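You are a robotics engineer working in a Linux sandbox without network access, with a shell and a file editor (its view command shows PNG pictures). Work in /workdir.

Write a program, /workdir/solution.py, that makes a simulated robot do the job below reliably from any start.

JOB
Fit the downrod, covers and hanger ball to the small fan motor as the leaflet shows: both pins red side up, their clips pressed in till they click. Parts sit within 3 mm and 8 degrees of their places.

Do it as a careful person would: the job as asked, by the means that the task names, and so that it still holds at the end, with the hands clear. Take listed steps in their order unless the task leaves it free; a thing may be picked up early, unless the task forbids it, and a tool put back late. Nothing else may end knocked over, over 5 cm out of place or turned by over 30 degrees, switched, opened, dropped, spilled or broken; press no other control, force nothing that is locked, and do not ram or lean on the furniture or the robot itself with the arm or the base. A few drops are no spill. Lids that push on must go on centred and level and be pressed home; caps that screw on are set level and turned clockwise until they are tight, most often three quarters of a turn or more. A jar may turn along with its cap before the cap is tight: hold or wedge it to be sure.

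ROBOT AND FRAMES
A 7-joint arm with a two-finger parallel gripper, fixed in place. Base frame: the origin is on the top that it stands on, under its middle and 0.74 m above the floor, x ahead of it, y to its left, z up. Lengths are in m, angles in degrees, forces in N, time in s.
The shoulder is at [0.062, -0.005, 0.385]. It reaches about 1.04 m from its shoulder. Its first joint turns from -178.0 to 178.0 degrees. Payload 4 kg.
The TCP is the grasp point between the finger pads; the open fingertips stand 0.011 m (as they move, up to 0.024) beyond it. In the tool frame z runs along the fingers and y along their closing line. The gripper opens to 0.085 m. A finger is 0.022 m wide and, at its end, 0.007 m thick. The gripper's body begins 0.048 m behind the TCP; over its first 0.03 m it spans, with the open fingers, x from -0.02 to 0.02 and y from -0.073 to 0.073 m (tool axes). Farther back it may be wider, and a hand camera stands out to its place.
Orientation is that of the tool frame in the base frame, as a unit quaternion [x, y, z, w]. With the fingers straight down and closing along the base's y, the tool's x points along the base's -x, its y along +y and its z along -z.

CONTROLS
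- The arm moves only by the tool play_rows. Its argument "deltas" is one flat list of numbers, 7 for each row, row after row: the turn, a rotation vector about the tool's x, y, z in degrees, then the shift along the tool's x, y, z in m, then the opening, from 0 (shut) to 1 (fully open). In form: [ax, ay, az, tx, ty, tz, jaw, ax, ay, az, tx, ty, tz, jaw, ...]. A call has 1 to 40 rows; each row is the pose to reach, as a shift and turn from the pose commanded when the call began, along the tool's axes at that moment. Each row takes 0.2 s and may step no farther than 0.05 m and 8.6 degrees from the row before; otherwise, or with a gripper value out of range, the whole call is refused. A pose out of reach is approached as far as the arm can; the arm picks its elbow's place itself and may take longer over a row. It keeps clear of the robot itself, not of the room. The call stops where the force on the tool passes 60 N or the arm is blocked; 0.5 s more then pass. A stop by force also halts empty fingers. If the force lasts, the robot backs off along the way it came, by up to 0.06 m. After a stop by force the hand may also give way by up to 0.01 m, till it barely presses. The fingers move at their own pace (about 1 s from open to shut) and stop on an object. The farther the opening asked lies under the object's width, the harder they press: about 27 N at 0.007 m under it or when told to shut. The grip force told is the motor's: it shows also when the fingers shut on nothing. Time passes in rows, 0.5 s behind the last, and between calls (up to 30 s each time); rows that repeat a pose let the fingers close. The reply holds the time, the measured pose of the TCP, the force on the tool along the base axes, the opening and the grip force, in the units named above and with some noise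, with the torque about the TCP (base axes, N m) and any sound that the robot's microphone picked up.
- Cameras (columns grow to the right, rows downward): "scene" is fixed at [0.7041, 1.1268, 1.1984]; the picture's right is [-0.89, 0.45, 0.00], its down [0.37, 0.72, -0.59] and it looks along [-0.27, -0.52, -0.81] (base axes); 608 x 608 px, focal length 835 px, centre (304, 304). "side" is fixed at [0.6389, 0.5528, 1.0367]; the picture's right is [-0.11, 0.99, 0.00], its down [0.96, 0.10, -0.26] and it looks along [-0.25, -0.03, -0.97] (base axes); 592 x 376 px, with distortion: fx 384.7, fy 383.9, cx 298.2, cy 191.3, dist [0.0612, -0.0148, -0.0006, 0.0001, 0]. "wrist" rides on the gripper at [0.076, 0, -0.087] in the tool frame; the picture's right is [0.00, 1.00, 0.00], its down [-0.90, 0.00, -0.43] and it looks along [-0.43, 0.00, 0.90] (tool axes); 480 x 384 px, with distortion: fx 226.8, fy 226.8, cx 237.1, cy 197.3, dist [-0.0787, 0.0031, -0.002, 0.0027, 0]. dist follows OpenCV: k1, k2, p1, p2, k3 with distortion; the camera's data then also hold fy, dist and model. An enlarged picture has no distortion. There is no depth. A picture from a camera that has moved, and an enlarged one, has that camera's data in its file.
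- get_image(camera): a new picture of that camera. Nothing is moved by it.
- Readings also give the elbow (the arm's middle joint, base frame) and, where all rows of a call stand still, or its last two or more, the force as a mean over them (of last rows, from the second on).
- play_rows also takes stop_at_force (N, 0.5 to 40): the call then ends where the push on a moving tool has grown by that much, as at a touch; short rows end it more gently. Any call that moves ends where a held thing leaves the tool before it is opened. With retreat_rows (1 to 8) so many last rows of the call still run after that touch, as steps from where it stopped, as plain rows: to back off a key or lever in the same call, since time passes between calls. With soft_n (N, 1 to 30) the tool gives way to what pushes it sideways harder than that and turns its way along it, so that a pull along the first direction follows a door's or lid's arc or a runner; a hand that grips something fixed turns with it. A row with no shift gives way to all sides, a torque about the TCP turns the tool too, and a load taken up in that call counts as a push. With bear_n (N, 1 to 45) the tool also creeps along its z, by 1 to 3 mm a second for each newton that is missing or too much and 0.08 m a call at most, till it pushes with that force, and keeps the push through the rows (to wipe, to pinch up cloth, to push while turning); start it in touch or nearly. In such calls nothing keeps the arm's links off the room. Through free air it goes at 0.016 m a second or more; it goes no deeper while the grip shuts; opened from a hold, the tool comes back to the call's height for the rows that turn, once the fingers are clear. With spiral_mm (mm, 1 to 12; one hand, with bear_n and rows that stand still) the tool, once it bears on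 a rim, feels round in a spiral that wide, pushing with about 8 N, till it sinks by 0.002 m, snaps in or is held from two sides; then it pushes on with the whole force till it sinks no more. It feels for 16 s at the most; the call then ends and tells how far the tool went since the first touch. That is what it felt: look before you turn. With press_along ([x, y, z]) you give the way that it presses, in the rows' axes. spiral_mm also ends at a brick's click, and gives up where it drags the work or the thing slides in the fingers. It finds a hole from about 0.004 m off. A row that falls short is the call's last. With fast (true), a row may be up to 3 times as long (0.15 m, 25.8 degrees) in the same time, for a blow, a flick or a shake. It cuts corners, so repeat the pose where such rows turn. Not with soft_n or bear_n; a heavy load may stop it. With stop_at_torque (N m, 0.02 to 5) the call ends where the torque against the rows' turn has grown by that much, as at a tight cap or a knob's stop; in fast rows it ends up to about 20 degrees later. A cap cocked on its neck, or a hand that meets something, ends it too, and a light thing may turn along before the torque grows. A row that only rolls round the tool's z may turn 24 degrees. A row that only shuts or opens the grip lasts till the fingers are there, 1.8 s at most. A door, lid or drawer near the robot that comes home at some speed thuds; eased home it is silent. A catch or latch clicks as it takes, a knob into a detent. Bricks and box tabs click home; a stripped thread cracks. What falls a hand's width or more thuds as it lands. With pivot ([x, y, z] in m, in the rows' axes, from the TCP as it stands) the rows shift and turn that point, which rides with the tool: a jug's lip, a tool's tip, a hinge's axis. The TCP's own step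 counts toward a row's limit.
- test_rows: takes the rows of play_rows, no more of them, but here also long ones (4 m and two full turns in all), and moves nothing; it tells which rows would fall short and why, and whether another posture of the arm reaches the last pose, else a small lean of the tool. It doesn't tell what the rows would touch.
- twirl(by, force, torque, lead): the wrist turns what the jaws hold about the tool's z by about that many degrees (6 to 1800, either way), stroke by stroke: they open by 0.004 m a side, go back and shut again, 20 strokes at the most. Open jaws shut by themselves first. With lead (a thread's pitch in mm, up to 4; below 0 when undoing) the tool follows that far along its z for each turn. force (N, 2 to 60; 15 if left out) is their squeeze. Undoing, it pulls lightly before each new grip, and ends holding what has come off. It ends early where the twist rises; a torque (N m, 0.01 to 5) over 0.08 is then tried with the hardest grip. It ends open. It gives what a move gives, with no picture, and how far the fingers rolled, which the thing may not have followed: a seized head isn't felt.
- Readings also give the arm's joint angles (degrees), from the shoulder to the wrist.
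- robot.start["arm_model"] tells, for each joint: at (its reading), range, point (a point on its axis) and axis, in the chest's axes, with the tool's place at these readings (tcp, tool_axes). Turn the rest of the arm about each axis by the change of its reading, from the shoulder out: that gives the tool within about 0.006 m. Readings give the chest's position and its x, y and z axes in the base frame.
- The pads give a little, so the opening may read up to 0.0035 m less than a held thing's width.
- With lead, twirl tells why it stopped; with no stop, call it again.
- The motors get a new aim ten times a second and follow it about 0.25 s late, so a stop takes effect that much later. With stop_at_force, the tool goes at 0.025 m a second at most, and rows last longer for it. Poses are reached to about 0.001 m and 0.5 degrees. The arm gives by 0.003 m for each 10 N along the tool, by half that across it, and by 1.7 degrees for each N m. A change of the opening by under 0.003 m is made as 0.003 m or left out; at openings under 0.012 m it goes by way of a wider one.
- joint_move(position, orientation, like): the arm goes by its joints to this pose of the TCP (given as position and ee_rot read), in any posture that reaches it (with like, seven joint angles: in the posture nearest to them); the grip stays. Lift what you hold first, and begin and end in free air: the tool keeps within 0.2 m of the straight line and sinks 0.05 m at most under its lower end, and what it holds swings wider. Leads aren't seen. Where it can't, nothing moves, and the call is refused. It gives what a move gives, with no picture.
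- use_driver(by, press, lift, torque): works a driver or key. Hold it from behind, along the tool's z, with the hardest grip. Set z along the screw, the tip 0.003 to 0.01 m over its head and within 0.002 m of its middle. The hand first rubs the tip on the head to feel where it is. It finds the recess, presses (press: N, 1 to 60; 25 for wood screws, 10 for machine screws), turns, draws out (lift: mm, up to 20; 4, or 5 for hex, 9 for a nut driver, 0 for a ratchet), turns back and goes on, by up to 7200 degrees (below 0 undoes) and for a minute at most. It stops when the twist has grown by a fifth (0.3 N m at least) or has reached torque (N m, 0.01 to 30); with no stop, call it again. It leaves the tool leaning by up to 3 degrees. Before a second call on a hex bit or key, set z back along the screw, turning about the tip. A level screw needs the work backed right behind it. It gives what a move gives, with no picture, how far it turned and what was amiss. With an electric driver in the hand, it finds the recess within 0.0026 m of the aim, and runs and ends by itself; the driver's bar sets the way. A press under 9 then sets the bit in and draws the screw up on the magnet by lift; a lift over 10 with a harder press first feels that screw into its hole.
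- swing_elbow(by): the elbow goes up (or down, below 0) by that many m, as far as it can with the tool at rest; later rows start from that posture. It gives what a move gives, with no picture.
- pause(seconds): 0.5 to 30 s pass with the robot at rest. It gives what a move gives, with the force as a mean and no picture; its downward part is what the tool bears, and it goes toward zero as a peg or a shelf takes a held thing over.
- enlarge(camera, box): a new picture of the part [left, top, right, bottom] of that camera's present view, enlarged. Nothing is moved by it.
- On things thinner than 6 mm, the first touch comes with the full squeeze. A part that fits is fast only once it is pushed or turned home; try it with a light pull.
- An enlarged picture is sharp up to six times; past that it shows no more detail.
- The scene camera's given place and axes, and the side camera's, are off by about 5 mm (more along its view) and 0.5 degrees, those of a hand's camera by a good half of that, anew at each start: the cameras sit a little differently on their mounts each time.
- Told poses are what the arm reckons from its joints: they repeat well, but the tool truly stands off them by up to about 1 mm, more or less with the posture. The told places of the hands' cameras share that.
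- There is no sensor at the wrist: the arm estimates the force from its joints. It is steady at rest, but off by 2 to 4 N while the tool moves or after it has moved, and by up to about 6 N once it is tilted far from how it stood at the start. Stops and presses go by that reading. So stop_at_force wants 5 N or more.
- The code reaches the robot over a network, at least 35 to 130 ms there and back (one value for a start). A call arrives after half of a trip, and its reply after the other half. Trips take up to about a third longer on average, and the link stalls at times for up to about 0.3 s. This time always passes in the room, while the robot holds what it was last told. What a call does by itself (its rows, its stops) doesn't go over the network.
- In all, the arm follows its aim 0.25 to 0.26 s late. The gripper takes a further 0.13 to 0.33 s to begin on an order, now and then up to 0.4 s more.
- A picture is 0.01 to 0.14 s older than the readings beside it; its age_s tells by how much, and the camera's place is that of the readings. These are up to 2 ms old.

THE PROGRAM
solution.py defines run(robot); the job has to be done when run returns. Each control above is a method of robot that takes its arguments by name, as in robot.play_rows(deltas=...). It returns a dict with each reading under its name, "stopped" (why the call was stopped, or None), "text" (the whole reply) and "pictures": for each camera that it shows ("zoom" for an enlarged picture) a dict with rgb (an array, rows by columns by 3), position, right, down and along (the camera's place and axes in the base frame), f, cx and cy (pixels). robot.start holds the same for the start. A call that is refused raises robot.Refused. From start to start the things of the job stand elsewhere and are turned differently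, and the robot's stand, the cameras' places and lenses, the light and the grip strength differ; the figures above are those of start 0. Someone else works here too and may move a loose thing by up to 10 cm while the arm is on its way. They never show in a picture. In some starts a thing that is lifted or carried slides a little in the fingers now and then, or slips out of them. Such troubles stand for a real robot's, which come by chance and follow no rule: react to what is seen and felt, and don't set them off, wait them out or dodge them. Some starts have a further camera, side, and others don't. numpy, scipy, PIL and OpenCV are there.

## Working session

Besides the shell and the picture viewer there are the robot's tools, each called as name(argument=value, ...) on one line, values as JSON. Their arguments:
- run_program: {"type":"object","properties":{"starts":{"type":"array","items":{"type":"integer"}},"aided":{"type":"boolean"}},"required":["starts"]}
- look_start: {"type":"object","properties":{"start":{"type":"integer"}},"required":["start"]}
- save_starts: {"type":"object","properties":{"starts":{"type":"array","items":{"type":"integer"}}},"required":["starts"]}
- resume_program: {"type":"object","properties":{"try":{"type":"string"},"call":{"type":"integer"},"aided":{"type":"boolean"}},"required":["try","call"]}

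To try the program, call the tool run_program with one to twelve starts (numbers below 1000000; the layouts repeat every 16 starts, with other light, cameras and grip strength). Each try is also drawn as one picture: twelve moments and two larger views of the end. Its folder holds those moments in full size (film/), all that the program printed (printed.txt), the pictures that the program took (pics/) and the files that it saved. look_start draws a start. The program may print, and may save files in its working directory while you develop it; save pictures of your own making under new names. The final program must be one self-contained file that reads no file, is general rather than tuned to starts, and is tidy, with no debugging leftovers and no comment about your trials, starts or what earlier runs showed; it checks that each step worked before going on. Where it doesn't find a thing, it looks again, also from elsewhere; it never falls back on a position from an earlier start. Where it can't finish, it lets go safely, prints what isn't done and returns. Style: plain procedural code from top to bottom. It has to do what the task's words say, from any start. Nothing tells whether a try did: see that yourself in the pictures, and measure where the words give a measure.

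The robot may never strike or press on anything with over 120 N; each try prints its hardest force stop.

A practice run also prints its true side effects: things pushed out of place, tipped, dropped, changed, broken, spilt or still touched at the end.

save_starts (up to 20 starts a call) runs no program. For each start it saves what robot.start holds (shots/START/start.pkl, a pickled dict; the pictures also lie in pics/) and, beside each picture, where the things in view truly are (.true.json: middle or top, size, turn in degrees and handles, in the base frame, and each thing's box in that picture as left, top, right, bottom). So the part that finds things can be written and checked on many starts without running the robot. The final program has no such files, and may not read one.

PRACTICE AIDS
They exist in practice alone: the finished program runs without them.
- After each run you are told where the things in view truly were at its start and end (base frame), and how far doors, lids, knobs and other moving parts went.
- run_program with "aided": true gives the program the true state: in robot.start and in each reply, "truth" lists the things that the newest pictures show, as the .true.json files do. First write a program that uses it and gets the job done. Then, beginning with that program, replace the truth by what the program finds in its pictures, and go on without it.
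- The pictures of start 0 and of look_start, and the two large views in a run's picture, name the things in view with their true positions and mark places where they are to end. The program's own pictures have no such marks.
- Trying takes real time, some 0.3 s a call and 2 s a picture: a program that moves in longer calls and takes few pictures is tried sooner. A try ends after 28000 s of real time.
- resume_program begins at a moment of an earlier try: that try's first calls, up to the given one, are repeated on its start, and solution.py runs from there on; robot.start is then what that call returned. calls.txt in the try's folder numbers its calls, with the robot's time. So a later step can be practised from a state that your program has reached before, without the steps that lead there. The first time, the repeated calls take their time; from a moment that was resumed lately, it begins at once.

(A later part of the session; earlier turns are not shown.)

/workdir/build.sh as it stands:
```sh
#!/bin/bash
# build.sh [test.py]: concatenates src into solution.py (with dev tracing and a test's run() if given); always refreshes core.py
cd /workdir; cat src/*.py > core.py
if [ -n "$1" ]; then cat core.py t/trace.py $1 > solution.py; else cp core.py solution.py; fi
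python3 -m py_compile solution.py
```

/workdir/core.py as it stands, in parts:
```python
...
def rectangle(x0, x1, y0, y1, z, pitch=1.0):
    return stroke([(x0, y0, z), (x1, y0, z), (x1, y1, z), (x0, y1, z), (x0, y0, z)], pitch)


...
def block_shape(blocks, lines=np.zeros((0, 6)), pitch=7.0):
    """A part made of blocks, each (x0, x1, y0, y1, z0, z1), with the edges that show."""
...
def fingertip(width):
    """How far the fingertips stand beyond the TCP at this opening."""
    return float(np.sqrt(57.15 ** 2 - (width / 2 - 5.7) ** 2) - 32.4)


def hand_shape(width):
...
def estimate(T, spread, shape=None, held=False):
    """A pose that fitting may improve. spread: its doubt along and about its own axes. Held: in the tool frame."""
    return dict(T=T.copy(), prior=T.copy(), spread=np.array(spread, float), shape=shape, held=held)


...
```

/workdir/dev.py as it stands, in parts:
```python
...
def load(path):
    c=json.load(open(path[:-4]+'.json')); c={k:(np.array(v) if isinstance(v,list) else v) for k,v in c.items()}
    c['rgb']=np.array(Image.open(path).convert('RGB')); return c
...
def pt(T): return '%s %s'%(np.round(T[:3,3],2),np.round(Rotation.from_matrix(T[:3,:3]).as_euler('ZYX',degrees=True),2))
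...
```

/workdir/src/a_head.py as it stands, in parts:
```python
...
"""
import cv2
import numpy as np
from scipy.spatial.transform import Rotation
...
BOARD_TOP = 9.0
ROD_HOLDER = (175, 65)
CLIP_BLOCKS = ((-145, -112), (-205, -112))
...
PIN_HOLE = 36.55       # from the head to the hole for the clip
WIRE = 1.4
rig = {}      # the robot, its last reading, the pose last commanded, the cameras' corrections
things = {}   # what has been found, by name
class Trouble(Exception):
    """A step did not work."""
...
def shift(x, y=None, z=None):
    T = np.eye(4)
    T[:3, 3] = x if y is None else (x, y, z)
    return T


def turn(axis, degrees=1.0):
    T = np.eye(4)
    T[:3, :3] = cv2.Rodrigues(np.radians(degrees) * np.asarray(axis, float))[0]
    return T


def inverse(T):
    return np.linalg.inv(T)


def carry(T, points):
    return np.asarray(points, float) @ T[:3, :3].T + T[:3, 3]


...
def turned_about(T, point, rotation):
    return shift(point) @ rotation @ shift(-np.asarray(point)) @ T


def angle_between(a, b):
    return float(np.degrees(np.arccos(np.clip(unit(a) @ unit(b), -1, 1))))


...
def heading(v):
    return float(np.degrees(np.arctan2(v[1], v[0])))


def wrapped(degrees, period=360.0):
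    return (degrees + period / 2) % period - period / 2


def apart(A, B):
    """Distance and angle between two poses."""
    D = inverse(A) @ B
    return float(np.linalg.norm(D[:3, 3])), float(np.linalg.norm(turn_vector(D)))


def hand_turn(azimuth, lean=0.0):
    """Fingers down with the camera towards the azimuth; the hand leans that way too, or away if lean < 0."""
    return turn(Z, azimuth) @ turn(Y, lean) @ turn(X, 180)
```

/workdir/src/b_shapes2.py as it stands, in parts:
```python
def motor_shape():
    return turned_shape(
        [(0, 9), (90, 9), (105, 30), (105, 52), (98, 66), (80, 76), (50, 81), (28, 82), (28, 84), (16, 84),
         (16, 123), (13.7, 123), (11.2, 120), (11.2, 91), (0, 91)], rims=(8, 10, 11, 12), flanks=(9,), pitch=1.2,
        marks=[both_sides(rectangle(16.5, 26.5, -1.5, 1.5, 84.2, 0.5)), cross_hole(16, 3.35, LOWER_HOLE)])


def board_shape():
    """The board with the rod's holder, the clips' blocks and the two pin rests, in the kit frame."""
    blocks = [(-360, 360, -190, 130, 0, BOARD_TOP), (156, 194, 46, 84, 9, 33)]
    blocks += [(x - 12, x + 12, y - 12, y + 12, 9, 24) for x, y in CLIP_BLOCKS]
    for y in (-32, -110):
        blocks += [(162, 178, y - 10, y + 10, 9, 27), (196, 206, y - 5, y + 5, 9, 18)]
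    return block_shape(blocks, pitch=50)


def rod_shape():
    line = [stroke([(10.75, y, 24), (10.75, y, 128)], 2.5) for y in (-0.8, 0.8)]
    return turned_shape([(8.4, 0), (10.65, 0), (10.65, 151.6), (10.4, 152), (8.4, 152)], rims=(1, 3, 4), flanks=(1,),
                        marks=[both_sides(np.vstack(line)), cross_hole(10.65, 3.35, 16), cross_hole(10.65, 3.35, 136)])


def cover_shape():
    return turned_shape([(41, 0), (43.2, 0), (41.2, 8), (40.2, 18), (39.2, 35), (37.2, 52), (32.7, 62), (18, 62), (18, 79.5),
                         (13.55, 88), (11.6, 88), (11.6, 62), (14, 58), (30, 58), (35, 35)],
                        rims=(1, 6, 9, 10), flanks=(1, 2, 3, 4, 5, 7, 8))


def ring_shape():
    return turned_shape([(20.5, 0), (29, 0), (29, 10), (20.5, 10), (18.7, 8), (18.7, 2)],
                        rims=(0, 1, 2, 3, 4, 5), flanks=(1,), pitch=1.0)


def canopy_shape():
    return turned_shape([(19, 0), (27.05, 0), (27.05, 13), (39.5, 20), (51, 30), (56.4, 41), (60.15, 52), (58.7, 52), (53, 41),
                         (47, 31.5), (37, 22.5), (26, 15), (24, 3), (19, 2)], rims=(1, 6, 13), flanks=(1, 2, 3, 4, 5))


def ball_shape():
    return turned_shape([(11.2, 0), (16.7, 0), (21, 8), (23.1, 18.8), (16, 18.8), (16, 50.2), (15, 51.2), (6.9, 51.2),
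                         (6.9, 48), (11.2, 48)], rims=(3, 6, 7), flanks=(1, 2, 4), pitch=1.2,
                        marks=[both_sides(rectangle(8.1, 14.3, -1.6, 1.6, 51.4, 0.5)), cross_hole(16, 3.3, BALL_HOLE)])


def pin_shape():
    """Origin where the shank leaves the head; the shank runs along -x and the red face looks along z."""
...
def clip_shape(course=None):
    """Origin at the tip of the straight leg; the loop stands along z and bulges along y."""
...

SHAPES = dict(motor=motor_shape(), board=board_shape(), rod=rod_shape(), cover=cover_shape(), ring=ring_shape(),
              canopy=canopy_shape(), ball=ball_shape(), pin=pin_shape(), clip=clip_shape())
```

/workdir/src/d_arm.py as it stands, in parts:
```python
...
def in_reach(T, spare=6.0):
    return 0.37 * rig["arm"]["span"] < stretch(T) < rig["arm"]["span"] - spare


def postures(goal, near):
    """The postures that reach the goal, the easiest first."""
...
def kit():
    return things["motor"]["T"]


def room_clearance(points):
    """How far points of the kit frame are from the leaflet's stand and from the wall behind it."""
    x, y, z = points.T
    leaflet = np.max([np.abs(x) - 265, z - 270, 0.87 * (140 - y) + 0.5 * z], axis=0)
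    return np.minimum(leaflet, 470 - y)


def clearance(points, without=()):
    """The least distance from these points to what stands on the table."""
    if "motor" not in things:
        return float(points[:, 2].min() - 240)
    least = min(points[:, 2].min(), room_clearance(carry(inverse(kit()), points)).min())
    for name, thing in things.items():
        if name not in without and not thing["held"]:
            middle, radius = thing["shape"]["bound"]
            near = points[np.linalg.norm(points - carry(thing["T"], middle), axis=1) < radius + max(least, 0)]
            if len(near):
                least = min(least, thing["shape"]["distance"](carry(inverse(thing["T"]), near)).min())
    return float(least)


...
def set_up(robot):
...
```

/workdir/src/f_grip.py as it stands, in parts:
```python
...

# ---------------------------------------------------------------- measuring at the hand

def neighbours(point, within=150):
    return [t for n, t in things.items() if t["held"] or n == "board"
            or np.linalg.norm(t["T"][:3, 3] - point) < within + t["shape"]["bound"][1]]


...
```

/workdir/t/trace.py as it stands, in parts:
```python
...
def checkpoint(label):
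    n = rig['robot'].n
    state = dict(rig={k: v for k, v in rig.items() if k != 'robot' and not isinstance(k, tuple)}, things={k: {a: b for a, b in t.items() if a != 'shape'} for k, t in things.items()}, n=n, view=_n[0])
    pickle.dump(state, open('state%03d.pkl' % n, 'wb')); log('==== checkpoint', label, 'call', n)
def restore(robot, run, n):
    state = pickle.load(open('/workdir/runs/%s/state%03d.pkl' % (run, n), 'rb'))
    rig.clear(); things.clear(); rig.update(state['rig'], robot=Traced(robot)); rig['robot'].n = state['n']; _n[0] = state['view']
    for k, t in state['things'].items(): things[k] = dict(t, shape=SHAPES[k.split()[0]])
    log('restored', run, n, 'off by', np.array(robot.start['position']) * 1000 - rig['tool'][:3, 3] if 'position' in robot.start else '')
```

View /workdir/v/a.png

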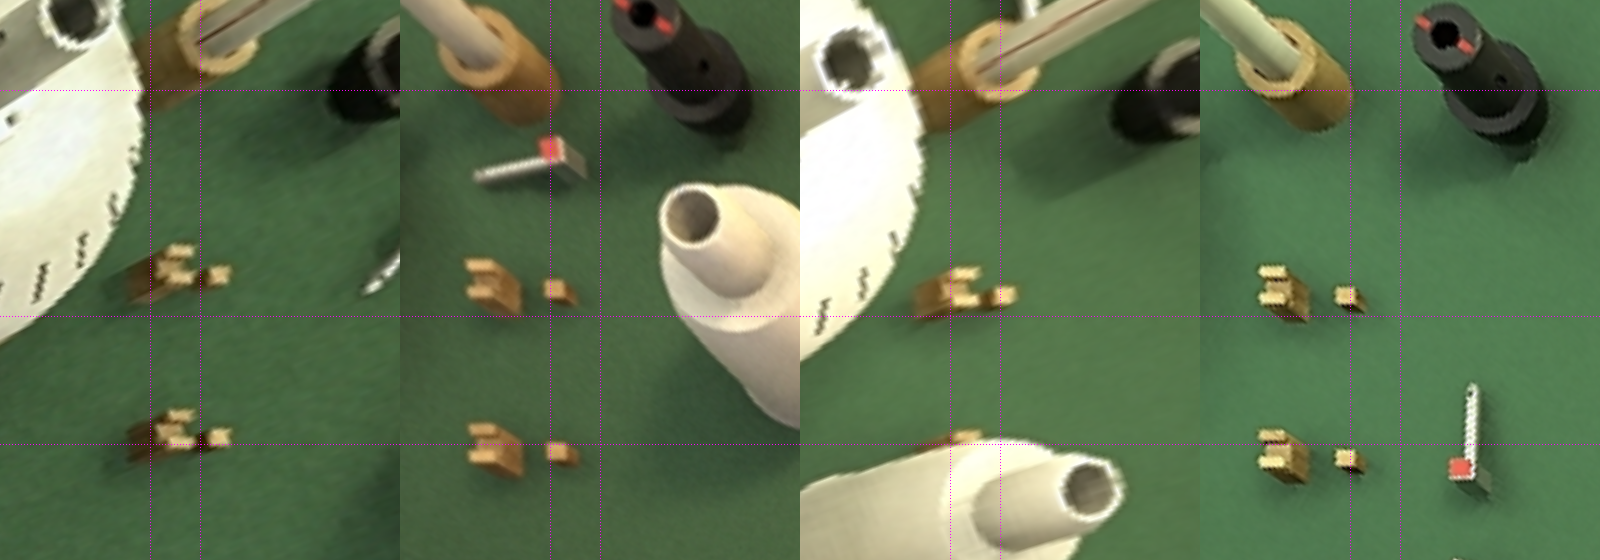

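```bash
cd /workdir && python3 - <<'EOF'
s=open('src/b_shapes2.py').read()
i=s.index('def board_shape'); j=s.index('def rod_shape')
s=s[:i]+'''def board_shape():
    return block_shape([(-360, 360, -190, 130, 0, BOARD_TOP)], rectangle(-360, 360, -190, 130, BOARD_TOP, 6), pitch=50)


def holders_shape():
    """The rod's holder, the clips' blocks and the two pin rests, in the kit frame."""
    x, y = ROD_HOLDER
    blocks = [(x - a, x + a, y - b, y + b, BOARD_TOP, 33) for a, b in ((19, 7), (17, 12), (12, 17), (7, 19))]
    blocks += [(x - 12, x + 12, y - 12, y + 12, BOARD_TOP, 24) for x, y in CLIP_BLOCKS]
    for y in (-42, -124):
        blocks += [(159, 171, y - 9, y + 9, BOARD_TOP, 25), (191, 199, y - 4, y + 4, BOARD_TOP, 17)]
    return block_shape(blocks, pitch=20)


'''+s[j:]
s=s.replace('''SHAPES = dict(motor=motor_shape(), board=board_shape(), rod=rod_shape(), cover=cover_shape(), ring=ring_shape(),
              canopy=canopy_shape(), ball=ball_shape(), pin=pin_shape(), clip=clip_shape())''','''SHAPES = dict(motor=motor_shape(), board=board_shape(), holders=holders_shape(), rod=rod_shape(), cover=cover_shape(),
              ring=ring_shape(), canopy=canopy_shape(), ball=ball_shape(), pin=pin_shape(), clip=clip_shape())''')
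open('src/b_shapes2.py','w').write(s)
EOF
cat > src/e_plan.py <<'EOF'
# ---------------------------------------------------------------- choosing grips

def kind(name):
    return name.split()[0]


def grip(rotation, point, across, depth, width, opening, cost=0.0, skew=0.0):
    """A way to hold a part: the point, in the part's frame, lies so far across the pads and so deep between them.

    With a skew the hand comes down rolled about the part's x, and the part rolls into line as the jaws shut."""
    T = shift(point) @ rotation @ shift(-across, 0, depth - fingertip(width))
    return dict(T=T, onto=turned_about(T, point, turn(X, skew)), point=np.array(point, float),
                width=width, opening=opening, cost=cost)


def pin_grips():
    ways = []
    for roll, side, lean in product((0, 90, 180, 270), (1, -1), (-55, -45, -35, -25, -12, 0, 12, 25, 35, 45, 55)):
        rotation = turn(X, roll) @ hand_turn(90 - 90 * side, side * lean)
        for depth, skew in product((3, 1.5, 0, -1.5, -3, -4.5), (0, -14, 14, -26, 26)):
            flush = 11 - (5 - depth * np.sin(np.radians(lean))) / np.cos(np.radians(lean))
            ways.append(grip(rotation, (5.5, 0, 0), -side * flush if lean >= 0 else 0, depth, 14 if roll % 180 else 12, 24,
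                             abs(lean) / 4 - 4 * depth + 2 * abs(skew), skew))
    return ways


def grips(part):
    """The ways to hold a part, the best first."""
    around, steep = range(0, 360, 15), (-55, -45, -35, 35)
    if part == "rod":
        ways = [grip(hand_turn(a, lean), (0, 0, 136), 0, 12, 21.3, 40, abs(lean) + abs(wrapped(a, 180)) / 3)
                for a in around for lean in (0, -12, -24)]
        ways += [grip(hand_turn(a, lean), (0, 0, 136), 0, 0, 21.3, 40, 90) for a in around for lean in steep]
    elif part == "ball":
        ways = [grip(hand_turn(a, lean), (0, 0, 41), 0, 11, 32, 50, abs(lean)) for a in around for lean in (0, -12, -24)]
        ways += [grip(hand_turn(a, lean), (0, 0, 39), 0, 6, 32, 50, 40 + abs(lean)) for a in around for lean in steep]
    elif part == "cover":
        ways = [grip(hand_turn(a, lean), (0, 0, 74.5), -4, 8, 36, 56, abs(lean + 42)) for a in around for lean in (-42, -50)]
    elif part == "ring":
        ways = [grip(hand_turn(a, lean), (0, 0, 1.5), -10.5, 0.5, 58, 76, abs(lean + 44)) for a in around for lean in (-44, -52)]
    elif part == "canopy":
        ways = [grip(turn(Z, a) @ turn(Y, 20) @ hand_turn(side, lean), carry(turn(Z, a), (57, 0, 45)), 0, 7, 2, 18, abs(lean))
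                for a in around for side in (90, 270) for lean in (0, -15)]
    elif part == "clip":
        ways = [grip(hand_turn(90, 45), (0, 2, 33), -11, 0, WIRE, 13)]
    else:
        ways = pin_grips()
    return sorted(ways, key=lambda way: way["cost"])


def rests(part):
    """How a part may be laid down to take it anew: first as it is needed, then in a way that leads to that."""
    if part == "pin":
        return [shift(0, 0, 6.95) @ turn(Y, -7.4), shift(0, 0, 11) @ turn(Y, 90)]
    return [np.eye(4)]


def hand_room(T, width, without):
    return clearance(carry(T, hand_shape(width)["skin"]), without)


def points_down(T):
    return T[2, 2] < -0.45


def awkwardness(T):
    found = postures(T, rig["joints"])
    return min((abs(q[2]) + 0.15 * abs(q[4]) + 0.15 * abs(q[6]) + 2 * max(0, 25 - q[3]) for q in found), default=np.inf)


def cost_of_taking(name, way, T):
    """How awkward it is for the open hand to come down on the part at T; infinite if it can't."""
    clear = (points_down(T) and in_reach(T) and in_reach(shift(0, 0, 45) @ T)
             and min(hand_room(T, w, [name]) for w in (way["width"], way["opening"])) > 1.0
             and hand_room(T, way["opening"], [name, "board"]) > 2.5
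             and all(hand_room(shift(0, 0, h) @ T, way["opening"], [name]) > 4 for h in (15, 30, 45)))
    return way["cost"] + awkwardness(T) if clear else np.inf


def cheapest(options, cost, tries):
    """The first few options whose cost is finite, as pairs of cost and option, the cheapest first."""
    rated = ((c, option) for option in options if np.isfinite(c := cost(option)))
    return sorted(islice(rated, tries), key=lambda pair: pair[0])


def ways_to_take(name, ways, pose, tries):
    return cheapest(ways, lambda way: cost_of_taking(name, way, pose @ way["onto"]), tries)


def ways_to_fit(name, goals):
    """The grips that can bring the part along one of the goals, each a list of poses, with that goal."""
    ways, known = [], {}
    for way in grips(kind(name)):
        for extra, poses in goals:
            tools = [pose @ way["T"] for pose in poses]
            if all(points_down(T) and in_reach(T) for T in tools):
                key = tools[0].tobytes()
                if key not in known:
                    clear = all(hand_room(T, way["width"], [name]) > 0.5 for T in tools)
                    known[key] = max(awkwardness(T) for T in tools) if clear else np.inf
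                if np.isfinite(known[key]):
                    ways.append(dict(way, cost=way["cost"] + extra + known[key], goal=poses))
    return sorted(ways, key=lambda way: way["cost"])


def free_spots(name):
    """Open places on the board, in easy reach, the roomiest first."""
    spots = []
    for x, y in product(range(-320, 321, 20), range(-150, 91, 20)):
        spot = carry(kit(), [x, y, BOARD_TOP])
        room = clearance(spot[None] + [0, 0, 12], [name, "board", "table"])
        far = np.linalg.norm((spot - rig["arm"]["points"][0])[:2]) / rig["arm"]["span"]
        if room > things[name]["shape"]["bound"][1] + 8:
            spots.append((min(room, 100) - 300 * max(0, abs(far - 0.72) - 0.1), spot))
    apart_spots = []
    for _, spot in sorted(spots, key=lambda pair: -pair[0]):
        if all(np.linalg.norm(spot - other) > 55 for other in apart_spots):
            apart_spots.append(spot)
    return apart_spots


def plan_taking(name, ways):
    """A grip for the part and None; or, if none of the ways can take it, a grip and where to lay it down first."""
    pose, lying = things[name]["T"], rests(kind(name))
    for rest in [None] + lying:
        wanted = ways
        if rest is not None:
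            ways = [way for way in grips(kind(name)) if points_down(rest @ way["T"])
                    and carry(rest @ way["T"], hand_shape(way["width"])["skin"])[:, 2].min() > 1.0]
        found = ways_to_take(name, ways, pose, 40)
        if found and rest is None:
            return found[0][1], None
        for spot in free_spots(name)[:10] if found else []:
            plans = []
            for yaw in range(0, 360, 15):
                place = shift(spot) @ turn(Z, yaw) @ rest
                place = shift((spot - carry(place, things[name]["shape"]["bound"][0])) * [1, 1, 0]) @ place
                for onward, _ in ways_to_take(name, wanted, place, 1):
                    for cost, (first, way) in cheapest(found, lambda f: cost_of_taking(name, f[1], place @ f[1]["T"]), 1):
                        plans.append((first + cost + onward, way, place))
            if plans:
                return min(plans, key=lambda plan: plan[0])[1:]
    raise Trouble(f"the {name} lies where the hand can't take it")


EOF
python3 - <<'EOF'
s=open('/workdir/src/f_grip.py').read()
i=s.index('# ---------------------------------------------------------------- measuring at the hand')
open('/workdir/src/f_grip.py','w').write(s[i:].replace('n == "board"','n in ("board", "holders")'))
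s=open('/workdir/src/a_head.py').read()
s=s.replace('import cv2\n','from itertools import islice, product\n\nimport cv2\n')
open('/workdir/src/a_head.py','w').write(s)
s=open('/workdir/src/d_arm.py').read()
s=s.replace('''    least = min(points[:, 2].min(), room_clearance(carry(inverse(kit()), points)).min())
''','''    least = room_clearance(carry(inverse(kit()), points)).min()
    if "table" not in without:
        least = min(least, points[:, 2].min())
''')
open('/workdir/src/d_arm.py','w').write(s)
s=open('/workdir/dev.py').read()
s+='''
import types,glob
def truth_of(n):
    tr={}
    for f in sorted(glob.glob(f'shots/{n}/pics/*.true.json')):
        for t in json.load(open(f))['things']: tr[(t['name'],tuple(t['centre']))]=t
    return list(tr.values())
def true_things(tr):
    out={}
    rod=[t for t in tr if 'short' in t['name']][0]
    K=shift(rod['centre'][0]*1000,rod['centre'][1]*1000,0)@turn(Z,rod['yaw']-25)@shift(-175,-65,0)
    for n in ('motor','board','holders'): out[n]=estimate(K,[1,1,.4,.05,.05,.3],SHAPES[n])
    k=0
    for t in tr:
        n=t['name'].split()[-1].replace('downrod','rod'); T=shift(np.array(t['centre'])*1000)@turn(Z,t['yaw'])
        if n=='pin':
            k+=1; R=turn(Y,-t['tilt']) if t['tilt']<60 else turn(Y,-5)@turn(X,90)
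            out['pin %d'%k]=estimate(T@R@shift(16,0,0),[1]*6,SHAPES['pin'])
        elif n in ('rod','cover','ring','canopy','ball'):
            if t['tilt']>2: T=shift(T[:3,3])@turn(K[:3,0],t['tilt'])
            out[n]=estimate(T@shift(0,0,-SHAPES[n]['bound'][0][2]),[1]*6,SHAPES[n])
    for i,(x,y) in enumerate(CLIP_BLOCKS): out['clip %d'%(i+1)]=estimate(K@shift(x,y-3.5,13.2)@turn(X,1.),[1]*6,SHAPES['clip'])
    return out
def world(n):
    st=pickle.load(open(f'shots/{n}/start.pkl','rb')); set_up(types.SimpleNamespace(start=st)); things.update(true_things(truth_of(n))); return st
'''
open('/workdir/dev.py','w').write(s)
EOF
cat > t/plan1.py <<'EOF'
from dev import *
import sys,time
def show(name,goals):
    t=time.time(); keep=things[name]['T'].copy(); out=[]
    ways=ways_to_fit(name,goals)
    try:
        for _ in range(4):
            way,place=plan_taking(name,ways)
            T=inverse(kit())@things[name]['T']@way['onto']
            out.append('c%.0f tilt%.0f'%(way['cost'],angle_between(T[:3,2],-Z))+(' skew' if apart(way['T'],way['onto'])[1]>1 else '')+('' if place is None else ' ->%s'%np.round((inverse(kit())@place)[:2,3])))
            if place is None: break
            things[name]['T']=place
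        g=way['goal'][0]; out.append('goal yaw %.0f'%heading((inverse(kit())@g)[:3,0]))
    except Trouble as e: out.append('FAIL'); g=goals[0][1][0]
    print('  ',name,len(ways),out,'%.1fs'%(time.time()-t)); things[name]['T']=keep; return g
for n in map(int,sys.argv[1:]):
    world(n); print(n); K=kit()
    things['rod']['T']=show('rod',[(0,[K@shift(0,0,91),K@shift(0,0,130)])])
    lower=lambda h,z:[(c,[h@turn(Z,a)@shift(16,0,z),h@turn(Z,a)@shift(64,0,z)]) for a,c in ((0,0),(180,500))]
    for p in ('pin 2','pin 1'): g=show(p,lower(K,107))
    things['pin 1']['T']=g
    things['clip 1']['T']=show('clip 1',[(0,[g@shift(-PIN_HOLE,0,-13),g@shift(-PIN_HOLE,0,8)])])
    for nm,z in (('cover',80),('ring',142),('canopy',152)):
        things[nm]['T']=show(nm,[(0,[K@turn(Z,a)@shift(0,0,z),K@turn(Z,a)@shift(0,0,255)]) for a in (0,)])
    things['ball']['T']=B=show('ball',[(c,[K@turn(Z,a)@shift(0,0,195),K@turn(Z,a)@shift(0,0,255)]) for a,c in ((0,0),(180,500))])
    things['pin 2']['T']=g=show('pin 2',lower(B,32))
    show('clip 2',[(0,[g@shift(-PIN_HOLE,0,-13),g@shift(-PIN_HOLE,0,8)])])
EOF
./build.sh; python3 -m t.plan1 6 5
```

```text
6
   rod 148 ['c6 tilt0', 'goal yaw -0'] 5.4s
   pin 2 115 ['c37 tilt23 skew ->[  72. -164.]', 'c6 tilt18', 'goal yaw -0'] 10.6s
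   pin 1 115 ['c52 tilt23 skew', 'goal yaw -0'] 2.6s
   clip 1 0 ['FAIL'] 0.3s
   cover 29 ['c27 tilt42', 'goal yaw -0'] 1.8s
   ring 33 ['FAIL'] 1.5s
   canopy 96 ['c10 tilt20', 'goal yaw -0'] 4.4s
   ball 294 ['c6 tilt0', 'goal yaw -0'] 9.8s
   pin 2 420 ['c69 tilt27 skew', 'goal yaw -0'] 6.4s
   clip 2 0 ['FAIL'] 0.0s
5
   rod 149 ['c6 tilt0', 'goal yaw -0'] 5.3s
   pin 2 170 ['FAIL'] 3.3s
   pin 1 170 ['c-12 tilt6 ->[-316. -165.]', 'c6 tilt18', 'goal yaw -0'] 7.0s
   clip 1 0 ['FAIL'] 0.2s
   cover 29 ['c26 tilt42', 'goal yaw -0'] 1.6s
   ring 33 ['FAIL'] 1.4s
   canopy 96 ['c9 tilt20', 'goal yaw -0'] 5.2s
   ball 296 ['c1 tilt0', 'goal yaw -0'] 10.2s
   pin 2 420 ['FAIL'] 3.8s
   clip 2 0 ['FAIL'] 0.0s
```

```bash
cd /workdir && cat > t/dbg2.py <<'EOF'
from dev import *
world(6); K=kit()
def who(T,w,without):
    P=carry(T,hand_shape(w)['skin']); out={}
    for n,t in things.items():
        if n not in without:
            d=t['shape']['distance'](carry(inverse(t['T']),P)); i=d.argmin()
            if d[i]<8: out[n]=(round(float(d[i]),1),np.round(hand_shape(w)['skin'][i]).tolist())
    return out,round(P[:,2].min(),1)
for w in grips('ring')[:24:2]:
    T=things['ring']['T']@w['T']; print(pt(inverse(K)@T),in_reach(T),who(T,58,['ring']),who(T,76,['ring'])[0].keys())
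things['rod']['T']=K@shift(0,0,91); things['pin 1']['T']=g=K@shift(16,0,107)
for lean in (30,40,45,50,55,60):
  for y in (2,5):
    w=grip(hand_turn(90,lean),(0,y,33),-11,0,WIRE,13)
    print(lean,y,who(g@shift(-PIN_HOLE,0,-13)@w['T'],1.4,[]),who(g@shift(-PIN_HOLE,0,-13)@w['T'],5,[]))
EOF
python3 -m t.dbg2
```

```text
[-208.66 -175.25   31.67] [-131.  -44.  180.] True ({'board': (0.8, [-11.0, 29.0, 20.0]), 'clip 1': (2.0, [-52.0, -8.0, -79.0]), 'clip 2': (0.5, [-20.0, 36.0, -45.0])}, np.float64(9.8)) dict_keys(['board', 'clip 1', 'clip 2'])
[-211.38 -173.92   31.67] [-101.  -44.  180.] True ({'board': (0.8, [-11.0, -36.0, 20.0]), 'clip 2': (4.5, [-20.0, 0.0, -55.0])}, np.float64(9.8)) dict_keys(['board', 'clip 2'])
[-214.4  -174.13   31.67] [-71. -44. 180.] False ({'board': (0.8, [-11.0, -36.0, 20.0]), 'clip 2': (-0.0, [-20.0, -26.0, -50.0])}, np.float64(9.8)) dict_keys(['board', 'clip 1', 'clip 2'])
[-216.9  -175.83   31.67] [-41. -44. 180.] True ({'board': (0.8, [-11.0, -36.0, 20.0]), 'clip 2': (-0.6, [-13.0, -53.0, -30.0])}, np.float64(9.8)) dict_keys(['board', 'clip 2'])
[-218.23 -178.54   31.67] [-11. -44. 180.] True ({'board': (0.8, [-11.0, -36.0, 20.0])}, np.float64(9.8)) dict_keys(['board', 'holders'])
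[-218.02 -181.56   31.67] [ 19. -44. 180.] True ({'board': (0.8, [-11.0, -36.0, 20.0])}, np.float64(9.8)) dict_keys(['board'])
[-216.33 -184.07   31.67] [ 49. -44. 180.] True ({'board': (0.8, [-11.0, -36.0, 20.0])}, np.float64(9.8)) dict_keys(['board'])
[-213.61 -185.39   31.67] [ 79. -44. 180.] True ({'board': (0.8, [-11.0, -36.0, 20.0])}, np.float64(9.8)) dict_keys(['board'])
[-210.59 -185.18   31.67] [109. -44. 180.] True ({'board': (0.8, [-11.0, -29.0, 20.0])}, np.float64(9.8)) dict_keys(['board'])
[-208.08 -183.49   31.67] [139. -44. 180.] True ({'board': (0.8, [-11.0, 29.0, 20.0])}, np.float64(9.8)) dict_keys(['board'])
[-206.76 -180.77   31.67] [169. -44. 180.] True ({'board': (0.8, [-11.0, 29.0, 20.0]), 'clip 1': (1.4, [-20.0, 70.0, -52.0])}, np.float64(9.8)) dict_keys(['board', 'holders', 'clip 1'])
[-206.97 -177.76   31.67] [-161.  -44.  180.] True ({'board': (0.8, [-11.0, 29.0, 20.0]), 'clip 2': (0.3, [-4.0, 60.0, -30.0])}, np.float64(9.8)) dict_keys(['board', 'holders', 'clip 2'])
30 2 ({'motor': (0.4, [-4.0, 7.0, 25.0]), 'rod': (-0.4, [-7.0, 14.0, 19.0])}, np.float64(116.0)) ({'motor': (0.2, [-4.0, 9.0, 25.0]), 'rod': (-1.2, [-7.0, 16.0, 19.0])}, np.float64(115.9))
30 5 ({'motor': (1.5, [-4.0, 7.0, 25.0]), 'rod': (2.3, [-7.0, 14.0, 19.0])}, np.float64(116.0)) ({'motor': (0.2, [-4.0, 9.0, 25.0]), 'rod': (1.6, [-7.0, 16.0, 19.0])}, np.float64(115.9))
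40 2 ({'motor': (-1.0, [-4.0, 7.0, 25.0]), 'rod': (0.2, [-7.0, 14.0, 19.0])}, np.float64(112.9)) ({'motor': (-0.8, [-4.0, 9.0, 25.0]), 'rod': (-1.0, [-7.0, 16.0, 19.0])}, np.float64(112.8))
40 5 ({'motor': (1.0, [-4.0, 7.0, 25.0]), 'rod': (2.6, [-7.0, 14.0, 19.0])}, np.float64(112.9)) ({'motor': (-0.6, [-4.0, 9.0, 25.0]), 'rod': (1.8, [-7.0, 16.0, 19.0])}, np.float64(112.8))
45 2 ({'motor': (-1.2, [-4.0, 7.0, 25.0]), 'rod': (0.2, [-7.0, 14.0, 19.0])}, np.float64(111.4)) ({'motor': (-0.7, [-4.0, 9.0, 25.0]), 'rod': (-1.0, [-7.0, 16.0, 19.0])}, np.float64(111.4))
45 5 ({'motor': (0.6, [-4.0, 7.0, 25.0]), 'rod': (2.7, [-7.0, 14.0, 19.0])}, np.float64(111.4)) ({'motor': (-1.0, [-4.0, 9.0, 25.0]), 'rod': (1.8, [-11.0, 9.0, 25.0])}, np.float64(111.4))
50 2 ({'motor': (-1.4, [-4.0, 7.0, 25.0]), 'rod': (0.4, [-7.0, 14.0, 19.0])}, np.float64(110.1)) ({'motor': (-1.1, [0.0, 16.0, 19.0]), 'rod': (-1.0, [-7.0, 16.0, 19.0])}, np.float64(110.1))
50 5 ({'motor': (0.4, [-4.0, 7.0, 25.0]), 'rod': (2.8, [-7.0, 14.0, 19.0])}, np.float64(110.1)) ({'motor': (-1.2, [-4.0, 9.0, 25.0]), 'rod': (1.8, [-11.0, 9.0, 25.0])}, np.float64(110.1))
55 2 ({'motor': (-1.8, [0.0, 14.0, 19.0]), 'rod': (0.4, [-7.0, 14.0, 19.0])}, np.float64(97.7)) ({'motor': (-1.4, [0.0, 16.0, 19.0]), 'rod': (-0.8, [-7.0, 16.0, 19.0])}, np.float64(97.7))
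55 5 ({'motor': (-0.2, [-4.0, 7.0, 25.0]), 'rod': (2.8, [-7.0, 14.0, 19.0])}, np.float64(97.7)) ({'motor': (-1.6, [-4.0, 9.0, 25.0]), 'rod': (1.8, [-11.0, 9.0, 25.0])}, np.float64(97.7))
60 2 ({'motor': (-2.0, [0.0, 14.0, 19.0]), 'rod': (0.4, [-7.0, 14.0, 19.0])}, np.float64(84.9)) ({'motor': (-1.4, [4.0, 9.0, 25.0]), 'rod': (-1.0, [-7.0, 16.0, 19.0])}, np.float64(84.9))
60 5 ({'motor': (-0.4, [-4.0, 7.0, 25.0]), 'rod': (2.8, [-7.0, 14.0, 19.0])}, np.float64(84.9)) ({'motor': (-2.0, [-4.0, 9.0, 25.0]), 'rod': (1.8, [-11.0, 9.0, 25.0])}, np.float64(84.9))
```

```bash
cd /workdir && python3 - <<'EOF'
s=open('src/e_plan.py').read()
i=s.index('def pin_grips'); j=s.index('def grips(part)')
s=s[:i]+'''def pin_grips():
    """By two faces of the head, the pads ending flush with it; or by the shank, from the side of the tip."""
    ways = []
    for roll, side in product((0, 90, 180, 270), (1, -1)):
        for lean, depth, skew in product((-35, -25, -12, 0, 12, 25, 35, 50), (3, 1.5, 0, -1.5, -3), (0, -14, 14, -26, 26)):
            flush = 11 - (5 - depth * np.sin(np.radians(lean))) / np.cos(np.radians(lean))
            ways.append(grip(turn(X, roll) @ hand_turn(90 - 90 * side, side * lean), (5.5, 0, 0), -side * flush * (lean >= 0),
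                             depth, 14 if roll % 180 else 12, 24, abs(lean) / 4 - 4 * depth + 3 * abs(skew), skew))
        for lean, low in product((-35, -45, -55), (-2.5, -1.5)):
            ways.append(grip(turn(X, roll) @ hand_turn(90 - 90 * side, side * lean), (-21, 0, low), -11 * side, 0, 6, 20, 60 + low))
    return ways


'''+s[j:]
s=s.replace('(0, 0, 1.5), -10.5, 0.5','(0, 0, 2), -10.5, 0.5')
s=s.replace('''[grip(hand_turn(90, 45), (0, 2, 33), -11, 0, WIRE, 13)]''','''[grip(hand_turn(90, 40), (0, 3.5, 33), -11, 0, WIRE, 13)]''')
i=s.index('def ways_to_take'); j=s.index('def free_spots')
s=s[:i]+'''def cost_of_fitting(name, way, goal, known):
    """How awkward it is to bring the part through the goal's poses with this grip; infinite if it can't be done."""
    extra, poses = goal
    tools = [pose @ way["T"] for pose in poses]
    key = tuple(np.round(tools[0].ravel(), 2))
    if key not in known:
        clear = all(points_down(T) and in_reach(T) and hand_room(T, way["width"], [name]) > 0.3 for T in tools)
        known[key] = max(awkwardness(T) for T in tools) if clear else np.inf
    return extra + known[key]


'''+s[j:]
i=s.index('def plan_taking')
s=s[:i]+'''def clears_floor(rest, way):
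    T = rest @ way["T"]
    return points_down(T) and carry(T, hand_shape(way["width"])["skin"])[:, 2].min() > 1.0


def plan_taking(name, goals):
    """A grip and the goal that it leads to; or, failing that, a grip and a place to lay the part down first.

    A goal is a cost and a list of poses."""
    pose, shape, ways, known = things[name]["T"], things[name]["shape"], grips(kind(name)), {}

    def best_goal(way):
        if "goal" not in way:
            way["goal"] = min(((cost_of_fitting(name, way, goal, known), goal[1]) for goal in goals), key=lambda pair: pair[0])
        return way["goal"]

    def taking(at, rest, tries):
        """The grips that can take the part at a pose and then fit it or, given a rest, lay it down so."""
        def cost(way):
            if not points_down(at @ way["onto"]) or rest is not None and not clears_floor(rest, way):
                return np.inf
            onward = best_goal(way)[0] if rest is None else 0.0
            return onward + cost_of_taking(name, way, at @ way["onto"]) if np.isfinite(onward) else np.inf
        return cheapest(ways, cost, tries)

    for _, way in taking(pose, None, 24):
        return way, best_goal(way)[1], None
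    lying = rests(kind(name)) + [shift(0, 0, -carry(pose, shape["skin"])[:, 2].min()) @ pose]
    for rest, next_rest in zip(lying, [None] + lying):
        firsts = taking(pose, rest, 40)
        for spot in free_spots(name)[:8] if firsts else []:
            plans = []
            for yaw in range(0, 360, 20):
                place = turn(Z, yaw) @ rest
                place = shift(spot - carry(place, shape["bound"][0]) * [1, 1, 0]) @ place
                for cost, (first, way) in cheapest(firsts, lambda f: cost_of_taking(name, f[1], place @ f[1]["T"]), 1):
                    plans += [(first + cost + onward, way, place) for onward, _ in taking(place, next_rest, 1)]
            if plans:
                _, way, place = min(plans, key=lambda plan: plan[0])
                return way, None, place
    raise Trouble(f"the {name} lies where the hand can't take it")


'''
s=s.replace('''spots.append((min(room, 100) - 300 * max(0, abs(far - 0.72) - 0.1), spot))''','''way_there = np.linalg.norm(spot - things[name]["T"][:3, 3])
            spots.append((min(room, 90) - 300 * max(0, abs(far - 0.72) - 0.1) - 0.05 * way_there, spot))''')
s=s.replace('range(-150, 91, 20)','range(-140, 81, 20)')
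open('src/e_plan.py','w').write(s)
s=open('t/plan1.py').read()
s=s.replace("    ways=ways_to_fit(name,goals)\n","").replace("way,place=plan_taking(name,ways)","way,goal,place=plan_taking(name,goals)").replace("g=way['goal'][0]","g=goal[0]").replace("len(ways),","").replace("for a in (0,)","for a in range(0,360,15)").replace("0,-13)","0,-9)")
open('t/plan1.py','w').write(s)
EOF
./build.sh; (python3 -m t.plan1 0 1 2 3 4 5 6 7 > /tmp/p0.txt 2>&1 &) ; OMP_NUM_THREADS=1 python3 -m t.plan1 8 9 10 11 12 13 14 15 > /tmp/p1.txt 2>&1; sleep 20; cat /tmp/p0.txt /tmp/p1.txt | tr -d "'" | sed 's/, goal yaw -\?0\]/]/' | awk '/^[0-9]/{printf "\n%s:",$0;next}{printf "%s;",$0}' | sed 's/   */ /g'
```

```text
8: rod [c0 tilt0] 1.8s; pin 2 [c72 tilt24 skew] 1.2s; pin 1 [c87 tilt26 skew ->[ 61. -156.], c0 tilt18] 3.8s; clip 1 [FAIL] 0.0s; cover [c0 tilt42, goal yaw -15] 2.6s; ring [c0 tilt44, goal yaw 165] 2.3s; canopy [c0 tilt20, goal yaw 60] 2.5s; ball [c12 tilt12] 3.3s; pin 2 [c33 tilt16 skew] 3.5s; clip 2 [FAIL] 0.0s;
9: rod [c0 tilt0] 1.2s; pin 2 [c0 tilt25] 1.4s; pin 1 [c6 tilt19] 1.4s; clip 1 [FAIL] 0.1s; cover [c0 tilt42, goal yaw 15] 1.7s; ring [c8 tilt52, goal yaw -90] 2.3s; canopy [c0 tilt20, goal yaw 45] 2.6s; ball [c12 tilt12] 3.4s; pin 2 [c-6 tilt0] 3.2s; clip 2 [FAIL] 0.0s;
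10: rod [c0 tilt0] 1.5s; pin 2 [c15 tilt29, goal yaw 180] 2.4s; pin 1 [c3 tilt26, goal yaw 180] 2.7s; clip 1 [c0 tilt39, goal yaw 180] 0.2s; cover [c0 tilt42, goal yaw -45] 2.3s; ring [c0 tilt44, goal yaw 135] 2.2s; canopy [c0 tilt20, goal yaw 105] 2.1s; ball [c12 tilt12] 3.9s; pin 2 [c-9 tilt6] 3.1s; clip 2 [c0 tilt39] 0.1s;
11: rod [c0 tilt0] 1.3s; pin 2 [c-6 tilt11] 2.2s; pin 1 [c-12 tilt6 ->[-315. -155.], c0 tilt18] 6.4s; clip 1 [FAIL] 0.1s; cover [c0 tilt42, goal yaw 180] 1.8s; ring [c0 tilt44, goal yaw -75] 2.2s; canopy [c0 tilt20, goal yaw -105] 2.2s; ball [c12 tilt12] 2.8s; pin 2 [c-9 tilt2] 2.3s; clip 2 [FAIL] 0.0s;
12: rod [c0 tilt0] 1.3s; pin 2 [c60 tilt23 skew] 1.1s; pin 1 [c0 tilt6 ->[133. -71.], c0 tilt18] 7.1s; clip 1 [FAIL] 0.0s; cover [c0 tilt42, goal yaw -75] 2.0s; ring [c0 tilt34, goal yaw 75] 1.8s; canopy [c0 tilt20, goal yaw -150] 3.5s; ball [c0 tilt0] 1.1s; pin 2 [c36 tilt15 skew] 4.9s; clip 2 [FAIL] 0.0s;
13: rod [c0 tilt0] 1.6s; pin 2 [c-3 tilt18 ->[ 87. -129.], c0 tilt18] 7.0s; pin 1 [c-6 tilt19] 1.3s; clip 1 [FAIL] 0.1s; cover [c0 tilt42] 1.8s; ring [c0 tilt44, goal yaw 75] 2.1s; canopy [c0 tilt20, goal yaw -60] 2.3s; ball [c12 tilt12] 2.9s; pin 2 [c-3 tilt18 ->[ 94. -147.], c-12 tilt7] 9.8s; clip 2 [FAIL] 0.0s;
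14: rod [c0 tilt0] 1.1s; pin 2 [c6 tilt19] 2.6s; pin 1 [c21 tilt16] 3.0s; clip 1 [FAIL] 0.1s; cover [c0 tilt42, goal yaw -15] 1.7s; ring [c0 tilt44, goal yaw 60] 2.0s; canopy [c0 tilt20, goal yaw -120] 2.1s; ball [c0 tilt0] 1.0s; pin 2 [c-12 tilt6] 3.1s; clip 2 [FAIL] 0.0s;
15: rod [c0 tilt0] 1.2s; pin 2 [c6 tilt31 ->[ 110. -108.], c0 tilt18] 9.5s; pin 1 [c96 tilt25 skew] 1.7s; clip 1 [c0 tilt39] 0.1s; cover [c0 tilt42, goal yaw 30] 2.3s; ring [c0 tilt44, goal yaw 135] 2.5s; canopy [c0 tilt20, goal yaw 165] 2.5s; ball [c12 tilt12] 3.0s; pin 2 [c36 tilt15 skew] 3.1s; clip 2 [FAIL] 0.0s;
```

```bash
cd /workdir
python3 - <<'EOF'
s=open('/workdir/src/e_plan.py').read()
s=s.replace('(-35, -25, -12, 0, 12, 25, 35, 50)','(-35, -25, -12, 0, 10, 18, 25, 35, 50)')
s=s.replace('''        ways = [grip(hand_turn(90, 40), (0, 3.5, 33), -11, 0, WIRE, 13)]
''','''        ways = clip_grips()
''')
s=s.replace('''def grips(part):''','''def clip_grips():
    """By the faces of the loop, with a corner of the pads, from the side to which it bulges."""
    ways = []
    for side, lean, y, z in product((1, -1), (0, 12, 25, 32, 40), (-6, -2, 1, 2.5, 3.5, 4.5, 5.5), (27, 29, 31, 33)):
        way = grip(hand_turn(90 * side, side * lean), (0, y, z), -11 * side, 0, WIRE, 13)
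        across, _, along = carry(inverse(way["T"]), SHAPES["clip"]["wire"][:, :3]).T
        ways.append(dict(way, cost=40 - np.sum((np.abs(across) < 11) & (along < fingertip(WIRE)))))
    return ways


def grips(part):''')
open('/workdir/src/e_plan.py','w').write(s)
s=open('/workdir/t/plan1.py').read()
s=s.replace("for a,c in ((0,0),(180,500))]\n    for p","for a,c in ((0,0),(180,500))]+[(200,[h@shift(30,0,z),h@shift(64,0,z)])]\n    for p").replace("things['pin 1']['T']=g\n","things['pin 1']['T']=g=K@shift(16,0,107)\n").replace("""(' skew' if""","""(' %s'%way['point'][1:] if 'clip' in name else '')+(' skew' if""")
open('/workdir/t/plan1.py','w').write(s)
EOF
./build.sh; export OMP_NUM_THREADS=1 OPENBLAS_NUM_THREADS=1; python3 -m t.plan1 0 1 2 3 4 5 6 7 > /tmp/p0.txt 2>&1 & python3 -m t.plan1 10 12 15 > /tmp/p1.txt 2>&1; wait; cat /tmp/p0.txt /tmp/p1.txt | tr -d "'" | grep -v "cover\|canopy\| rod" | sed 's/, goal yaw -\?0\]/]/; s/ [0-9.]*s$//' | awk '/^[0-9]/{printf "\n%s:",$0;next}{printf "%s;",$0}' | sed 's/   */ /g'
```

```text
0: pin 2 [c-8 tilt1]; pin 1 [c-8 tilt4]; clip 1 [c22 tilt39 [ 2.5 31. ]]; ring [c0 tilt44, goal yaw 105]; ball [c12 tilt12]; pin 2 [c-10 tilt9]; clip 2 [c-6 tilt1 [-6. 29.]];
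1: pin 2 [c-12 tilt6 ->[ 112. -150.], c-8 tilt11]; pin 1 [c60 tilt23 skew]; clip 1 [c22 tilt31 [ 2.5 31. ]]; ring [c0 tilt44, goal yaw 75]; ball [c0 tilt0]; pin 2 [c-12 tilt6]; clip 2 [c-6 tilt1 [-6. 29.]];
2: pin 2 [c-2 tilt12]; pin 1 [c18 tilt19]; clip 1 [c20 tilt24 [ 3.5 27. ]]; ring [c0 tilt44, goal yaw 180]; ball [c0 tilt0]; pin 2 [c-12 tilt6]; clip 2 [c-6 tilt1 [-6. 29.]];
3: pin 2 [c-12 tilt6 ->[ 114. -127.], c0 tilt18]; pin 1 [c50 tilt14 skew ->[ 94. -147.], c0 tilt18]; clip 1 [c22 tilt39 [ 2.5 31. ]]; ring [c0 tilt30, goal yaw -45]; ball [c0 tilt0]; pin 2 [c-12 tilt6]; clip 2 [c-6 tilt1 [-6. 29.]];
4: pin 2 [c0 tilt14]; pin 1 [c36 tilt16 skew ->[ -69. -151.], c0 tilt18]; clip 1 [c22 tilt31 [ 2.5 33. ]]; ring [c0 tilt32, goal yaw -30]; ball [c12 tilt12]; pin 2 [c-10 tilt1]; clip 2 [c-6 tilt1 [-6. 29.]];
5: pin 2 [c58 tilt50 ->[ -80. -140.], c58 tilt45 ->[ -76. -125.], c60 tilt22 skew]; pin 1 [c-12 tilt6 ->[ 91. -151.], c-8 tilt11]; clip 1 [c22 tilt39 [ 2.5 31. ]]; ring [c8 tilt52, goal yaw -30]; ball [c0 tilt0]; pin 2 [c-6 tilt5 ->[ 94. -133.], c58 tilt60 ->[ -80. -140.], c58 tilt55 ->[ -66. -147.], c-10 tilt3]; clip 2 [c-6 tilt1 [-6. 29.]];
6: pin 2 [c51 tilt23 skew ->[ 71. -153.], c0 tilt18]; pin 1 [c60 tilt23 skew]; clip 1 [c22 tilt39 [ 2.5 31. ]]; ring [c8 tilt52, goal yaw 180]; ball [c0 tilt0]; pin 2 [c90 tilt27 skew]; clip 2 [c-6 tilt1 [-6. 29.]];
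7: pin 2 [c6 tilt6 ->[ 96. -143.], c-8 tilt11]; pin 1 [c-3 tilt18 ->[ 75. -155.], c0 tilt18]; clip 1 [c22 tilt39 [ 2.5 31. ]]; ring [c0 tilt32, goal yaw -60]; ball [c12 tilt12]; pin 2 [c6 tilt6]; clip 2 [c-6 tilt1 [-6. 29.]];
10: pin 2 [c-2 tilt12]; pin 1 [c-8 tilt9]; clip 1 [c22 tilt24 [ 3.5 31. ]]; ring [c0 tilt44, goal yaw 135]; ball [c12 tilt12]; pin 2 [c-10 tilt4]; clip 2 [c-6 tilt1 [-6. 29.]];
12: pin 2 [c60 tilt23 skew]; pin 1 [c0 tilt6 ->[135. -76.], c0 tilt18]; clip 1 [c20 tilt24 [ 3.5 27. ]]; ring [c0 tilt34, goal yaw 75]; ball [c0 tilt0]; pin 2 [c36 tilt15 skew]; clip 2 [c0 tilt11 [-6. 33.]];
15: pin 2 [c6 tilt31 ->[ 110. -108.], c0 tilt18]; pin 1 [c96 tilt25 skew]; clip 1 [c22 tilt39 [ 2.5 31. ]]; ring [c0 tilt44, goal yaw 135]; ball [c12 tilt12]; pin 2 [c36 tilt15 skew]; clip 2 [c-6 tilt1 [-6. 29.]];
```

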